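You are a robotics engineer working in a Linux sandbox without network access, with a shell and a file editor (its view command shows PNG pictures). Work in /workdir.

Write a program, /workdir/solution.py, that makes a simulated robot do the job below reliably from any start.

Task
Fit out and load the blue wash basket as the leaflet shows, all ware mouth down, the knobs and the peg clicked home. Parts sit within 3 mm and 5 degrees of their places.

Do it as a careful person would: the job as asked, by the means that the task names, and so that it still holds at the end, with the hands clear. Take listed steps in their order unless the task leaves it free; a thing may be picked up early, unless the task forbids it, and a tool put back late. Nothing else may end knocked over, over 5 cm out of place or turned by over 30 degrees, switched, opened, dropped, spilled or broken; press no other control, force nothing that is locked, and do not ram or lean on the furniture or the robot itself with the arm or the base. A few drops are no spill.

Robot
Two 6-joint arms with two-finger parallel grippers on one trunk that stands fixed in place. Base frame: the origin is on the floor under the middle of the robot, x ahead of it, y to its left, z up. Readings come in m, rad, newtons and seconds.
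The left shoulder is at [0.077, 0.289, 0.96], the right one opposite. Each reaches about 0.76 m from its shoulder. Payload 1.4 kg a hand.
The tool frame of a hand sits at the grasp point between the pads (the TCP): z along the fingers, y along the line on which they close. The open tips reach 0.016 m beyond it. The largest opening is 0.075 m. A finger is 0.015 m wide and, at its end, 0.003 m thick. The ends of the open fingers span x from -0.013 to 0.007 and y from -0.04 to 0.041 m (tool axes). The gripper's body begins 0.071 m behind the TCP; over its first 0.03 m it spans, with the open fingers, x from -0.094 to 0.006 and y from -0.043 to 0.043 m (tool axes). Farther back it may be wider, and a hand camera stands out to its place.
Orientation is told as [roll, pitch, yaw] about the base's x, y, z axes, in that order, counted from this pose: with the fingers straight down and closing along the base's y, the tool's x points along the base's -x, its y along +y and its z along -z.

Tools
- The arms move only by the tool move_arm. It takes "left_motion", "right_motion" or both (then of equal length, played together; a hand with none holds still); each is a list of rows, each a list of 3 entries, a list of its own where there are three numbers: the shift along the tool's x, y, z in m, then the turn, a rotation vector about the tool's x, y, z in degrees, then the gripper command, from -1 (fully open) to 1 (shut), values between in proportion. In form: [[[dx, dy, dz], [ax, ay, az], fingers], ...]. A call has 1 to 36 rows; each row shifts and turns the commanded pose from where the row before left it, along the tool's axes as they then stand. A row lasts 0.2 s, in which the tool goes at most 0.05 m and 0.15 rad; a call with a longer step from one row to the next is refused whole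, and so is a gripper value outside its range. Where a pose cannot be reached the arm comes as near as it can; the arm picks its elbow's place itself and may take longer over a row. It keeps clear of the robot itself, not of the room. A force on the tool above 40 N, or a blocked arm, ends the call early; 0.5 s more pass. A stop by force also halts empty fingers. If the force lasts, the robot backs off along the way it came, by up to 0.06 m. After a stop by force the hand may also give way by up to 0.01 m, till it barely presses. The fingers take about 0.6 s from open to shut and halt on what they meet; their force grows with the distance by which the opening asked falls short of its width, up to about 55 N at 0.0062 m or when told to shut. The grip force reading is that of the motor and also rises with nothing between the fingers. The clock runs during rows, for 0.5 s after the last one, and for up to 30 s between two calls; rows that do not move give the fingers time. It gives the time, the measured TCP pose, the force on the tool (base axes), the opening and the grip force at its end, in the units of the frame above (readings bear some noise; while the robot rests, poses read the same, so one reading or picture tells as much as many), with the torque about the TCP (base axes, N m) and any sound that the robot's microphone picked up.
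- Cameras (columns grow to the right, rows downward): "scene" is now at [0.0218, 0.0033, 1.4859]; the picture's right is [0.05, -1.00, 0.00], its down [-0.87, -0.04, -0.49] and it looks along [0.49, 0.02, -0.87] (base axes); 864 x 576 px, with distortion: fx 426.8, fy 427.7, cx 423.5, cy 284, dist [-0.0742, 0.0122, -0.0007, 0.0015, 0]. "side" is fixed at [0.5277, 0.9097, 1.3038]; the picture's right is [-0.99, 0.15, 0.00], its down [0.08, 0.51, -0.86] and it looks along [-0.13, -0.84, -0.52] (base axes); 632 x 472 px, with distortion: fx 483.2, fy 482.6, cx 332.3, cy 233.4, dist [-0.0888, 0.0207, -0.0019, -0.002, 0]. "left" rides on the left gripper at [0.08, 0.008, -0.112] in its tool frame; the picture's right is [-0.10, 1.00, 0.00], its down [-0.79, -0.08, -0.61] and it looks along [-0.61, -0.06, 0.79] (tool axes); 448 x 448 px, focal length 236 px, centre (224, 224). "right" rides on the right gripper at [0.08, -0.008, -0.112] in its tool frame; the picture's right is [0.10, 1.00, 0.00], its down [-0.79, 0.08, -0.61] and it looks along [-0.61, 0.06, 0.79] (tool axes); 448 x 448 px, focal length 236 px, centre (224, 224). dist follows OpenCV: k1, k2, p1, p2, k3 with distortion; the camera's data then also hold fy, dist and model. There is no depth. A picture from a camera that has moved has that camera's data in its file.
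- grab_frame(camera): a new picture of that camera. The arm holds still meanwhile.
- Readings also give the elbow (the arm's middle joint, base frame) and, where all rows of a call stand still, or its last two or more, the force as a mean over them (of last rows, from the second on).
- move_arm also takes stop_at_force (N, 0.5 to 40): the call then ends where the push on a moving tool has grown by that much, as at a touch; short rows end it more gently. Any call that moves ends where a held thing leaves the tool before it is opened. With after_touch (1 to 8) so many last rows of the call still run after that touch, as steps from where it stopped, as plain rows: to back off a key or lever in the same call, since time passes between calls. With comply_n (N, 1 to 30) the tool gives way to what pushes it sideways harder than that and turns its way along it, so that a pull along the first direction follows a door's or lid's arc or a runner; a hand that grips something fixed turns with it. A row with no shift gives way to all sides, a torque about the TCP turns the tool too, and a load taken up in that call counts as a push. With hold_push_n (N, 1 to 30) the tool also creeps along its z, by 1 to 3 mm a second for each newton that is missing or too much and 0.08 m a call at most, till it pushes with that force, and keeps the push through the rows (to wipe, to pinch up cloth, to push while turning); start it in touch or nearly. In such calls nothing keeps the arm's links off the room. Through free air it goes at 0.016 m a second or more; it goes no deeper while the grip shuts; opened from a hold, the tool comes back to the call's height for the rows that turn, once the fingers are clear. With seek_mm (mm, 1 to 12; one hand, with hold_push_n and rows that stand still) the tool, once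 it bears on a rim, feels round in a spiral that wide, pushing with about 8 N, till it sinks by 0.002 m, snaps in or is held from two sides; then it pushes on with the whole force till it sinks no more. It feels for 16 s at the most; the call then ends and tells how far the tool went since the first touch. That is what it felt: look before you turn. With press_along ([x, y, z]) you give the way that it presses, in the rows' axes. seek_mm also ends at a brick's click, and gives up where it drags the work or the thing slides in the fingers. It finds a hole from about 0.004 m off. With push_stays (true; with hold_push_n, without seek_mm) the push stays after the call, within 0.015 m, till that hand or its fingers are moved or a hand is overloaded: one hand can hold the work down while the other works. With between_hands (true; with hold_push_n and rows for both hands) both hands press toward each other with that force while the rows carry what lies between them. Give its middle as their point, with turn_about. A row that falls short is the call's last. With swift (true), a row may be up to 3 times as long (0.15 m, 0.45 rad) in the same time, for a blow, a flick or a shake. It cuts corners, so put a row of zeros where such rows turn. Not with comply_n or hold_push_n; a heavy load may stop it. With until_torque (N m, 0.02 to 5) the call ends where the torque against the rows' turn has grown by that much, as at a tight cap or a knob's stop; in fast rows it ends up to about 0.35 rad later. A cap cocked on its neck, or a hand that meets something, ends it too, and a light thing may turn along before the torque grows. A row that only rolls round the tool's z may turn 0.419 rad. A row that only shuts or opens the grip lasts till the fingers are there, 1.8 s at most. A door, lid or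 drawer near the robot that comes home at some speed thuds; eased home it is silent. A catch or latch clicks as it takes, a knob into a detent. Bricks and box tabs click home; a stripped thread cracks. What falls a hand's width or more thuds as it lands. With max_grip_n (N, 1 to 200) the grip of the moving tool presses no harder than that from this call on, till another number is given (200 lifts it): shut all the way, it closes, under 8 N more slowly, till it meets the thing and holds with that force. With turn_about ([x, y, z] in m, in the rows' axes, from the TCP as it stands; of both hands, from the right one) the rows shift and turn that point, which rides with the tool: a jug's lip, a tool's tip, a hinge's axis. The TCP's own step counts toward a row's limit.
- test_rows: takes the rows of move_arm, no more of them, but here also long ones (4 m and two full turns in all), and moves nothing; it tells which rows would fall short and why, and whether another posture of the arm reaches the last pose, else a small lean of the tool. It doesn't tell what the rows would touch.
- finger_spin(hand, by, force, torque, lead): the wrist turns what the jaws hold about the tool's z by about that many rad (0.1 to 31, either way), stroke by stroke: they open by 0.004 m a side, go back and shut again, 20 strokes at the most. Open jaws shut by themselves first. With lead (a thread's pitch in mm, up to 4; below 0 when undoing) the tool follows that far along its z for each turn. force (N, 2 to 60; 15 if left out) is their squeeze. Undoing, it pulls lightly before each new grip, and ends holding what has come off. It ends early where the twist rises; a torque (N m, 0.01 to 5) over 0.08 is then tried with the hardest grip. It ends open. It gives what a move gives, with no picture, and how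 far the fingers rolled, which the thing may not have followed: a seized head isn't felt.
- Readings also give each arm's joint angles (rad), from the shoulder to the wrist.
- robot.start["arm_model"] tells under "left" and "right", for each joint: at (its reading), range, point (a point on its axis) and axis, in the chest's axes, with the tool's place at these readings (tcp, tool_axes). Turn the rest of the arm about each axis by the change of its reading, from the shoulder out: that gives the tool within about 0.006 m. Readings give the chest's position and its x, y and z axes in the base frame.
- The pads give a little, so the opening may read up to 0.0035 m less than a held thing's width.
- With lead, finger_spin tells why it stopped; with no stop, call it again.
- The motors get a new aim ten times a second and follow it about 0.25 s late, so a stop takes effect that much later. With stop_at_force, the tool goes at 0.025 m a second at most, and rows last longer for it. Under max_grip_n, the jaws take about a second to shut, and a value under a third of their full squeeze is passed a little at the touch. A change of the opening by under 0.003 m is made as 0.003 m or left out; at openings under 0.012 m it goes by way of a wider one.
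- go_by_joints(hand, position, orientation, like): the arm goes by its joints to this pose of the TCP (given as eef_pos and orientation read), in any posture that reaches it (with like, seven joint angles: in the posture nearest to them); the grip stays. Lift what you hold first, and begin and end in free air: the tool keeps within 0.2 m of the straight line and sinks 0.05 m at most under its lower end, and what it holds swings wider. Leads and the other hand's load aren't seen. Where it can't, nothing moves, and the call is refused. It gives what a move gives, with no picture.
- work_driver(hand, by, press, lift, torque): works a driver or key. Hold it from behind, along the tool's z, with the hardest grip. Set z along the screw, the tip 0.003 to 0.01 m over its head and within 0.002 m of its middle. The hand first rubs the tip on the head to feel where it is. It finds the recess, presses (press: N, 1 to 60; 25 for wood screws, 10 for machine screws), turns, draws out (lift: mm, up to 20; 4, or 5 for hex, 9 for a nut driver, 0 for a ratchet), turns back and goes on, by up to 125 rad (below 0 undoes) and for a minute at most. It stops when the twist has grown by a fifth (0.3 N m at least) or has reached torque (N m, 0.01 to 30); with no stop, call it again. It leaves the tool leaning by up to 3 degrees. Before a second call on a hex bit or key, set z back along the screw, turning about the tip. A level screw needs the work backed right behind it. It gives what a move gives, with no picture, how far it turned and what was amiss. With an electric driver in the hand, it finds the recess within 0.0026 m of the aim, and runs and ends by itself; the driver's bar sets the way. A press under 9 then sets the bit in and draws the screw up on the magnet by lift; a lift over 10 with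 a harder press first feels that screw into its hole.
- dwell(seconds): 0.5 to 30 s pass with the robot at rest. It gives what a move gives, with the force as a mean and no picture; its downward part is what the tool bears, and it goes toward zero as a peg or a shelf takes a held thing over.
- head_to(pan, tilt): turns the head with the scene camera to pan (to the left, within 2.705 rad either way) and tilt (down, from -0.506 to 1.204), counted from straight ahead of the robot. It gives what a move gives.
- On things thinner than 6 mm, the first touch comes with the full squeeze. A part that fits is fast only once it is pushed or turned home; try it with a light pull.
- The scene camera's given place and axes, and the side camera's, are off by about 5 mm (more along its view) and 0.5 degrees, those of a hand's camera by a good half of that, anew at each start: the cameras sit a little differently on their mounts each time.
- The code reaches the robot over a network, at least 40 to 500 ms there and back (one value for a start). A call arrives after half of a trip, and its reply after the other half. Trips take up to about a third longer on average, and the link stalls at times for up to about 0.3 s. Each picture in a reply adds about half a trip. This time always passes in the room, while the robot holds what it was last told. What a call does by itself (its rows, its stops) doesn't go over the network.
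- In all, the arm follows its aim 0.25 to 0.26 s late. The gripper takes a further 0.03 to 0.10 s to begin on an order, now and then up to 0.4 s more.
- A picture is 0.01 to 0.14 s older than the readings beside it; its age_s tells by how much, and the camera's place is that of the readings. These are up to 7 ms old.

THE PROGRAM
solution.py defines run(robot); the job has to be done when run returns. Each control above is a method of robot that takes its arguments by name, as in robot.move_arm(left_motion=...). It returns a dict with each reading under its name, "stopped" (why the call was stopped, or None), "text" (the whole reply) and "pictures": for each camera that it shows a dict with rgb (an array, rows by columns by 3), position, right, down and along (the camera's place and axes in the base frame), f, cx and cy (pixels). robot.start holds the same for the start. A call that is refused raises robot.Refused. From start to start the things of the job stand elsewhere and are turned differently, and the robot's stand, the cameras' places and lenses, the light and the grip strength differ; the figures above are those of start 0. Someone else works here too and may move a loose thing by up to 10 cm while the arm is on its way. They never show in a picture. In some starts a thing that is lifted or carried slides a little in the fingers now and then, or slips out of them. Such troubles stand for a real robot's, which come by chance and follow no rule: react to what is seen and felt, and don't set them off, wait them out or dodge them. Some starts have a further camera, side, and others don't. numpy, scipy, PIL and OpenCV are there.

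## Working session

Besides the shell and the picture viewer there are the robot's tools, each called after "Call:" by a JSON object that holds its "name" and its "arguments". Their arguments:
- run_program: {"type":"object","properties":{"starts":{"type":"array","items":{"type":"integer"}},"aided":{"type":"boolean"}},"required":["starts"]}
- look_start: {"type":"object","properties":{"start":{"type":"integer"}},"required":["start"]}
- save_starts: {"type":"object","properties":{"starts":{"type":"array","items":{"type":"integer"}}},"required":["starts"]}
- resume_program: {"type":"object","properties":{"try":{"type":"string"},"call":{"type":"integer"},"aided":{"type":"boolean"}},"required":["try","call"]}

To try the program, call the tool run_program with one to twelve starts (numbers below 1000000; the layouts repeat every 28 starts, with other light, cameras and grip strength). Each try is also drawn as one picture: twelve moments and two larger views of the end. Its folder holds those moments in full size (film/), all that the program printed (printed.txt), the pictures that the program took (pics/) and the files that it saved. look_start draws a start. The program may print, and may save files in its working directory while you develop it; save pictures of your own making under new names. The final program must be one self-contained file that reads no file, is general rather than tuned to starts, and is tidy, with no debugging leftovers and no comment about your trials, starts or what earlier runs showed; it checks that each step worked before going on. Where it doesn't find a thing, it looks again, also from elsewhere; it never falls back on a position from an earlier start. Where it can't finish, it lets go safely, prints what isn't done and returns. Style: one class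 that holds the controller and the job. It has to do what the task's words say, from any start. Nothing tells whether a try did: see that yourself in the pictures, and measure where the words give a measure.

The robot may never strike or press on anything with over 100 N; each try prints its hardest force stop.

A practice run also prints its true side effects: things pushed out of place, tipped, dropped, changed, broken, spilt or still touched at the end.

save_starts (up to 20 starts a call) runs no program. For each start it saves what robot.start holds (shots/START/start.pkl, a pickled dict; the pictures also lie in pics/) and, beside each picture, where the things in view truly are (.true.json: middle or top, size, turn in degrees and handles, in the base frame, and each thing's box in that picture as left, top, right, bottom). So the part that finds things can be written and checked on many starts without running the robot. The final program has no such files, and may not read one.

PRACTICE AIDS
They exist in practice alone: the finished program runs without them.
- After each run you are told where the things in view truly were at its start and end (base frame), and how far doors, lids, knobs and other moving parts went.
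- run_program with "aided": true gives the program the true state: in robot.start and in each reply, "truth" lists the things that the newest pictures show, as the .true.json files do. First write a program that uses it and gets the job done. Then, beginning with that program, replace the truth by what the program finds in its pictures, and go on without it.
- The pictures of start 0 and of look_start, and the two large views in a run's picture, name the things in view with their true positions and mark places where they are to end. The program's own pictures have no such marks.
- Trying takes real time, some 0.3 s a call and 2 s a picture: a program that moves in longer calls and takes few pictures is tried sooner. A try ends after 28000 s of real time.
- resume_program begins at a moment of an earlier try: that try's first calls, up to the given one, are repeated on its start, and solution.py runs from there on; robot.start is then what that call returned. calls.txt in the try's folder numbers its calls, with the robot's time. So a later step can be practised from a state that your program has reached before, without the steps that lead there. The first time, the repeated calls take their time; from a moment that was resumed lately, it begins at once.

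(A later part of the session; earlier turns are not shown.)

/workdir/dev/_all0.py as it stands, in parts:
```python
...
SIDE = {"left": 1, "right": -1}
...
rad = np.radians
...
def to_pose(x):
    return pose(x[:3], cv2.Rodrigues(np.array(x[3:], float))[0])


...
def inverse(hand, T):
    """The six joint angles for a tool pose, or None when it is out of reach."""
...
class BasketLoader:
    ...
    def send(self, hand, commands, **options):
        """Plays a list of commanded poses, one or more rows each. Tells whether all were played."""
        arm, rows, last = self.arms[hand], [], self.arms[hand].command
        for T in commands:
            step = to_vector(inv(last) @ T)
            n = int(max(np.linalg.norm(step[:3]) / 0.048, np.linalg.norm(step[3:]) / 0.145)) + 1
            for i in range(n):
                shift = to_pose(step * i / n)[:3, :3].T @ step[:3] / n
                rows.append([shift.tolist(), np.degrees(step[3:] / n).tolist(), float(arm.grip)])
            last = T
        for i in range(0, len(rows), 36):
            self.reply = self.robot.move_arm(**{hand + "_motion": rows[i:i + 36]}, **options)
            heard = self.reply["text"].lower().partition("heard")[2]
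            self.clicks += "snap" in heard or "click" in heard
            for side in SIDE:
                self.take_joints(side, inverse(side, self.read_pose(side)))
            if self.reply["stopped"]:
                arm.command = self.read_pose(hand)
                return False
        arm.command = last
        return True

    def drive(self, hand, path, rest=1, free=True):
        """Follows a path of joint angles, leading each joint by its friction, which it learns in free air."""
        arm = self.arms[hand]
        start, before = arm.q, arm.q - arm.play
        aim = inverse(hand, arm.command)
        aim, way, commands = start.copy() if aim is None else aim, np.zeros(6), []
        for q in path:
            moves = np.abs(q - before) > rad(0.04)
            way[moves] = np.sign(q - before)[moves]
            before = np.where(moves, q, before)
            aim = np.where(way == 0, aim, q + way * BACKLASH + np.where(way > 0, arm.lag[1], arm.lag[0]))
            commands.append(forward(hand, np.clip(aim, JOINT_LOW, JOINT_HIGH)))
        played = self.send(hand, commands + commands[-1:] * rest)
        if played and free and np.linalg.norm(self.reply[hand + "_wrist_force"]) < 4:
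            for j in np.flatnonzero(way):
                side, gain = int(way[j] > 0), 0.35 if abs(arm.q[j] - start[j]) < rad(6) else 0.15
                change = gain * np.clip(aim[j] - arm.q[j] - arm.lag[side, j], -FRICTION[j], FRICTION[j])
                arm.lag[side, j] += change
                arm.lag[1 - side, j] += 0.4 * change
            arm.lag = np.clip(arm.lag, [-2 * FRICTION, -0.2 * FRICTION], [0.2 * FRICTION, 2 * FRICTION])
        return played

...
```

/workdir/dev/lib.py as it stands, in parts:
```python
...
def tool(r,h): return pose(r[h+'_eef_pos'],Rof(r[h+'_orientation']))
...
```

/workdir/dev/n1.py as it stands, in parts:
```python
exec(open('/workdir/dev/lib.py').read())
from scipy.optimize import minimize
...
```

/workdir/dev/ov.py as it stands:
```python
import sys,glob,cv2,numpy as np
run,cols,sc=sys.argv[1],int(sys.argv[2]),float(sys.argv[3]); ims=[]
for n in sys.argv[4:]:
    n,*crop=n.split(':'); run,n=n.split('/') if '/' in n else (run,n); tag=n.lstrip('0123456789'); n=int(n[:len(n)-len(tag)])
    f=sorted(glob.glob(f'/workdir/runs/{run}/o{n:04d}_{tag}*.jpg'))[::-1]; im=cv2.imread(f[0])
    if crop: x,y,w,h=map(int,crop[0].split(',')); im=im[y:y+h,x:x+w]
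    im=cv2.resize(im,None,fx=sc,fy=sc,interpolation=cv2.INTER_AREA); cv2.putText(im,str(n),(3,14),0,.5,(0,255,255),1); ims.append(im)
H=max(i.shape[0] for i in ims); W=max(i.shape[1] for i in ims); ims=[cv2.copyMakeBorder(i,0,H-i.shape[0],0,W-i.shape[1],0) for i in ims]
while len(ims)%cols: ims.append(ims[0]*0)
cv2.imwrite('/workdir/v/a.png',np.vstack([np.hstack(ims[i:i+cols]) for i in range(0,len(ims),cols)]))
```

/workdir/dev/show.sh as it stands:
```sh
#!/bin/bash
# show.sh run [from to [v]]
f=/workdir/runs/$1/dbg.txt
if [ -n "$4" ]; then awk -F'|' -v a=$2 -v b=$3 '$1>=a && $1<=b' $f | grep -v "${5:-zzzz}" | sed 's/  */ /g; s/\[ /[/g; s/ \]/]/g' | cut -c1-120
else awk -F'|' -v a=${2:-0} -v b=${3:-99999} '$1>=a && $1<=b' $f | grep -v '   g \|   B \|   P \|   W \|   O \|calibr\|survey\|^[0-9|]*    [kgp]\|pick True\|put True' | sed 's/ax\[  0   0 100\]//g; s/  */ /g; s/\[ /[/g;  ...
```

```bash
cd /workdir && dev/show.sh 014_start58 299 313 v | cut -c1-100; echo; dev/show.sh 014_start59 | grep -v 'examine\|search' | awk '$1>150' | cut -c1-100 | head -64
```

```text
299|616 g True [-2.6 4.2 -0.5][0.1 0.1 0.6] z66.8 [1.9 0.6 -0.1]
300|618 g True [-3.3 3.6 -1.4][0.1 -0.1 0.8] z43.8 [-1.3 -0.3 1.1]
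302|623 g True [0. -0. 0.7][0.1 -0.1 0.1] z91.9 [1. 1. -1.1]
303|623 P l lower left True 0.66 n95 s-0.4 [0.5 0.2 -0.5][-0.1 -0.6 0.6]
303|623 pick True open 2.7 F 24
306|634 P l lower left True 0.72 n104 s0.1 [0.1 0. -0.5][0.3 0.1 0.2]
306|634 B l True 0.72 0.50 n740 [-2.3 -5.4 0.3][0.2 -0.4 0.1]
308|640 W r True 0.60 0.55 n488
308|640 P r lower left True 0.88 n80 s0.3 [-0.2 0.2 -3.3][1.5 0.3 -0.1]
308|640 P l lower left True 0.76 n109 s0.2 [-0. 0.1 0.][0. -0.1 0.]
308|640 O True [[-6.6, 0.4, 51.4], [-2.7, 1.0, 44.1]]
309|642 g True [-3. 2.8 -2.1][-0.4 0.4 0.7] z87.1 [0.9 0.1 -0.9]
310|643 g True [-3.2 3.9 -2.9][0. 0.6 0.6] z86.3 [-1.6 0.9 0.4]
311|645 g True [-3.2 3.9 -3.2][0. 0.6 0.5] z86.0 [-1.3 0. 0.5]
312|646 g True [-3.3 4.1 -4.5][0.2 1.1 0.3] z84.7 [-1.5 0.6 -1.1]
313|648 g True [-5.5 1.9 -4.2][0.2 0.8 -0.2] z130.6 [0.4 0.2 -0.4]
313|648 put False

169 put False
179 set_aside True
184 PLAN peg [471 48 763] ax[-6 -13 99] left tilt -0 w20 cost 2 -> place [384 8 796]
187 pick False open 34.8 F 0
187 STEP peg False
187 PLAN lower [455 339 767] left tilt 18 w3 cost 3 -> place [528 17 766]
201 put False
209 set_aside True
214 PLAN lower [451 341 767] left tilt 25 w3 cost 3 -> place [541 16 766]
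233 put False
241 PLAN lower [541 -2 767] left tilt 31 w3 cost 4 -> place [541 16 766]
278 CHECK lower True [0.1 -0.2 1.6] turn 2.3
278 PLAN lower [490 340 767] left tilt 25 w3 cost 7 -> place [476 12 766]
315 put False
323 PLAN lower [481 13 773] ax[7 -18 98] right tilt 10 w3 cost 2 -> place [477 12 766]
389 put False
399 set_aside True
404 PLAN lower [482 21 779] ax[9 -19 98] right tilt 18 w3 cost 3 -> place [474 13 766]
565 put False
573 set_aside True
579 PLAN lower [477 -3 781] ax[8 -19 98] right tilt 25 w3 cost 4 -> place [473 11 766]
588 pick False open 29.6 F 0
596 PLAN None
596 PLAN None
596 STEP lower False
596 PLAN None
596 PLAN None
596 STEP upper False
596 PLAN sauce pot [625 -259 779] right tilt 40 w42 cost 4 -> place [566 83 778]
632 CHECK sauce pot True [-0.2 -0.2 0.4] turn 0.3
632 PLAN sauce pot [541 -175 779] right tilt 31 w42 cost 3 -> place [571 17 778]
665 CHECK sauce pot True [0.9 -1. 0.6] turn 0.2
665 PLAN sauce pot [709 -344 779] right tilt 43 w42 cost 5 -> place [575 -48 778]
694 CHECK sauce pot True [-0.1 -0.4 -0.1] turn 0.2
694 STEP sauce pot True
694 PLAN tasting cup [540 -258 781] right tilt 31 w39 cost 3 -> place [502 78 780]
722 CHECK tasting cup True [-1.3 0.7 -0.7] turn 0.6
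722 PLAN tasting cup [540 -342 781] right tilt 25 w39 cost 1 -> place [506 13 780]
742 put False
749 set_aside True
754 PLAN tasting cup [522 -229 781] right tilt 18 w39 cost 1 -> place [506 13 780]
765 put False
772 set_aside True
777 PLAN tasting cup [561 -209 781] right tilt 31 w39 cost 2 -> place [506 13 780]
796 put False
804 set_aside True
809 PLAN tasting cup [525 -228 781] right tilt 36 w39 cost 3 -> place [505 13 780]
827 put False
834 set_aside True
839 PLAN tasting cup [521 -231 781] right tilt -10 w39 cost 3 -> place [506 13 780]
885 CHECK tasting cup False [4.5 1.5 0.1] turn 0.5
885 PLAN tasting cup [506 9 781] ax[0 -1 100] left tilt 18 w39 cost 1 -> place [504 13 780]
924 CHECK tasting cup True [-0.4 1.8 -0.3] turn 0.5
924 PLAN tasting cup [709 -176 781] right tilt 46 w39 cost 6 -> place [511 -52 780]
932 pick False open 54.0 F 0
932 PLAN tasting cup [681 -195 781] ax[0 1 100] right tilt 36 w39 cost 5 -> place [511 -52 780]
976 CHECK tasting cup False [-3.7 9.7 1.2] turn 0.8
976 PLAN tasting cup [519 -48 782] ax[0 1 100] right tilt 18 w39 cost 3 -> place [510 -52 780]
1003 CHECK tasting cup False [-0.2 8.9 1.7] turn 0.3
1003 PLAN tasting cup [519 -50 782] ax[1 0 100] left tilt 25 w39 cost 4 -> place [510 -51 780]
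1013 STOP stopped in row 9 (left hand): the held thing left the tool; the commanded pose is now the 
1013 SOUND heard: thud
1013 put False
1016 put False
```

```bash
cd /workdir && cat > dev/k3.py <<'E'
exec(open('/workdir/dev/lib.py').read())
import re,collections
np.set_printoptions(precision=2)
C=collections.Counter(); ex={}
for f in sorted(glob.glob('runs/014_*/log.pkl')):
    L=pickle.load(open(f,'rb')); cmd={h:tool(L[0][2],h) for h in SIDE}; X={h:[] for h in SIDE}
    for n,(name,kw,r) in enumerate(L):
        if name!='move_arm': continue
        for l in r['text'].split('\n'):
            if not re.match(r'(left_|right_|clock|chest|head |(left|right) joints allow)',l): k=re.sub(r'[-\d.]+','#',l)[:60]; C[k]+=1; ex[k]=(f[14:16],n,l)
        for h in SIDE:
            for s,a_,g in kw.get(h+'_motion',[]): cmd[h]=cmd[h]@to_pose(np.r_[s,rad(a_)])
            if h+'_motion' in kw:
                if r['stopped']: cmd[h]=tool(r,h)
                elif np.linalg.norm(r[h+'_wrist_force'])<3 and inverse(h,cmd[h]) is not None: X[h].append(np.r_[n,np.degrees(inverse(h,cmd[h])-inverse(h,tool(r,h)))])
    for h in SIDE:
        x=np.array(X[h]); print(f[14:16],h[0],*['%d:%s'%(p[0,0],np.median(p[:,1:],0).round(1)) for p in np.array_split(x,3)],'sd',x[:,1:].std(0).round(1))
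for k in C: print(C[k],ex[k][0],ex[k][1],ex[k][2][:330])
E
OMP_NUM_THREADS=1 python3 dev/k3.py | sed 's/  */ /g'; dev/show.sh 014_start59 196 201 v | cut -c1-100;  dev/show.sh 014_start59 226 233 v | cut -c1-100
```

```text
196|488 P l lower left True 0.72 n98 s-0.3 [0.2 -1.4 -0.6][0.1 -0.1 0.1]
196|488 pick True open 2.4 F 22
199|501 P l lower left True 0.61 n108 s0.3 [-0.1 0. -0.][-0.1 -0.1 -0.]
199|501 B l True 0.64 0.69 n625 [-13.2 0.5 0.5][0.1 -0.3 -0.1]
201|507 W r True 0.31 0.47 n211
201|507 P r lower left True 0.87 n105 s-0.3 [-0. 0.3 0.][-0.9 -0. -0.]
201|507 P l lower left True 0.63 n107 s0.2 [0.5 -0.5 0.1][0.1 -0.3 -0.]
201|507 O True [[-11.7, -0.7, 54.8], [-13.1, -0.8, 58.3]]
201|507 put False
226|575 W r True 0.27 0.38 n176
226|575 P r lower left True 0.89 n104 s-0.0 [-0.2 -0.9 -5.2][2.2 0. -0.1]
226|575 P l lower left True 0.60 n98 s0.2 [-0.2 -0.1 0.1][0. -0.1 -0.]
226|575 O True [[0.4, -0.2, 51.1], [0.7, -0.0, 42.7]]
227|579 g True [-0.5 -0.2 -5.4][0.5 0.4 0.1] z85.5 [1.6 -0.7 -0.2]
228|579 P l lower left True 0.59 n75 s0.3 [0. 0. 0.][0. -0.1 0.]
228|579 B l True 0.57 0.62 n511 [-0.7 0.1 -0.7][0. 0. 0.]
229|579 W r True 0.32 0.53 n188
229|579 P r lower left True 0.91 n104 s0.1 [-0. 0. -0.2][-0.1 0. -0.]
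229|579 P l lower left True 0.58 n75 s0.2 [-0. -0.1 0.][0. -0.1 0.]
229|579 O True [[-1.1, 0.1, 39.3], [-0.7, 0.1, 37.9]]
230|582 g True [0.4 -0.6 1.4][0.2 -0.2 -0.1] z89.5 [-0.8 -0.8 -0.6]
231|584 g True [0.3 -1.7 2.8][-0.9 0.3 -0.1] z76.8 [-0.7 0.9 2.1]
232|584 P l lower left False 0.28 n64 s-0.1 [0. 0. 0.][0. 0. 0.]
233|585 O False [[-0.7, -1.0, 26.2], [0.2, -1.0, 28.2]]
233|585 put FalseTraceback (most recent call last):
  File "/workdir/dev/k3.py", line 15, in <module>
    elif np.linalg.norm(r[h+'_wrist_force'])<3 and inverse(h,cmd[h]) is not None: X[h].append(np.r_[n,np.degrees(inverse(h,cmd[h])-inverse(h,tool(r,h)))])
                                                                                                                 ~~~~~~~~~~~~~~~~~^~~~~~~~~~~~~~~~~~~~~
TypeError: unsupported operand type(s) for -: 'float' and 'NoneType'
```

```bash
cd /workdir && sed -i 's/and inverse(h,cmd\[h\]) is not None:/and inverse(h,cmd[h]) is not None and inverse(h,tool(r,h)) is not None:/' dev/k3.py; OMP_NUM_THREADS=1 python3 dev/k3.py | sed 's/  */ /g; s/\[ /[/g'; python3 dev/ov.py 014_start59 3 0.8 228Pl:200,0,480,560 229Pr:200,60,480,400 232Pl:200,0,480,560
```

```text
57 l 1:[-0. 0.1 -0.1 -0.1 0.1 0.1] 168:[-0.3 0.3 -0.5 0.2 0. 0.3] 297:[-0.1 -0.4 0.2 0.2 -0.4 0.1] sd [1.3 4.9 6.1 3.5 6.4 8.6]
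57 r 2:[0.2 -0.5 0.6 -0.9 0.1 0.2] 463:[1. -0.9 -0. -1. -0.7 0.7] 616:[0.9 -0.1 -0.8 -0.9 -0. 0.3] sd [3.7 12.9 12. 8.6 9.4 14.2]
58 l 1:[0.7 0.2 -0. -0.2 0.3 0.2] 191:[0.9 0.8 -1.1 -0.3 0.4 0.1] 262:[1.1 -0.1 -1. -0.1 -0.2 0.4] sd [0.4 0.8 0.8 0.5 0.4 0.4]
58 r 2:[0. 0.5 0. -0.1 -0.4 0.1] 68:[0.2 0.5 -0.2 0. -0.1 0.2] 125:[-0.3 -1. 0. -0.6 -0.1 -0.2] sd [0.7 1.1 0.7 0.7 0.7 0.5]
59 l 1:[-0.1 0. 0.4 -0.3 -0.1 -0. ] 281:[-0.2 0. -0. -0.1 -0.2 -0.1] 1322:[0. -0.7 0.1 -0. -0.1 0.3] sd [0.3 0.9 0.9 0.7 0.5 0.4]
59 r 2:[-0. 0. -0.2 0.2 0. 0.1] 639:[0.1 0.3 -0.5 0.3 0.2 0.2] 1001:[-0.5 0.4 0.7 -0.1 -0.1 0.5] sd [0.3 0.9 1. 0.7 0.5 0.4]
60 l 1:[-0.2 0.4 0.1 -0.3 0.1 0.1] 311:[-0.2 0.9 -0.5 -0.1 -0.1 -0. ] 391:[-0.3 0.7 -0.3 -0.3 0.1 0.3] sd [0.2 0.8 0.6 0.4 0.4 0.3]
60 r 2:[0.2 0.3 -0. -0.1 0. 0.1] 136:[0.3 -0.7 0.4 -0.1 -0.1 -0.1] 218:[0.1 -0.5 0.5 -0.1 -0. -0.1] sd [0.3 0.8 0.7 0.4 0.3 0.3]
64 l 1:[-0.1 0.5 0. -0.1 -0.1 0.1] 215:[-0. 0.6 -0.5 0.1 -0.1 0.2] 417:[0.1 0.1 -0.4 0.1 0. 0.3] sd [0.2 0.9 0.6 0.5 0.3 0.3]
64 r 2:[0. 0.5 -0.1 -0.1 0.1 -0.1] 70:[0. 0.6 -0.1 -0.4 0.1 -0. ] 386:[0.1 -0.1 -0.2 -0.3 -0.1 -0. ] sd [0.2 0.8 0.7 0.5 0.3 0.3]
65 l 1:[0.1 0.2 -0.2 0.1 -0.1 -0.1] 73:[-0.2 0.3 0.2 0.1 -0.2 0. ] 127:[-0.3 -0.8 -0.4 0.5 -0.1 0.2] sd [0.3 0.8 0.6 0.6 0.4 0.4]
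65 r 2:[0.1 0.5 0.3 -0.3 0.1 0.2] 56:[0.1 0.5 -0.1 0. -0.1 -0.1] 70:[-0.2 -0.2 0.3 -0.2 -0.1 -0. ] sd [0.3 0.6 0.6 0.5 0.3 0.3]
2 64 67 heard: snap
17 57 394 right hand out of reach, approached as far as the arm can: row 4 (row 4: joint 6 at its end (1 is at the shoulder); short by 0.005 m and 0.14 rad)
7 57 337 left hand out of reach, approached as far as the arm can: row 12 (row 12: joint 4, 5 at its end (1 is at the shoulder); short by 0.018 m and 0.14 rad)
3 57 339 the left forearm leant on something, up to 26 N
286 57 802 hardest press of base, trunk or arm so far: 41 N
51 58 125 stops so far: 1
1 57 338 stopped in row 5 (left hand): the arm was blocked (forearm on something outside); the commanded pose is now the measured one
2 59 1013 stopped in row 9 (left hand): the held thing left the tool; the commanded pose is now the measured one
382 58 323 stops so far: 4, the hardest at 40 N
2 58 128 stopped in row 7 (right hand): the force on the tool passed its limit at 40 N (the readings are from after the stop); the commanded pose is now the measured one
3 58 156 stopped in row 7 (right hand): the arm was blocked; the commanded pose is now the measured one
2 59 1013 heard: thud
```

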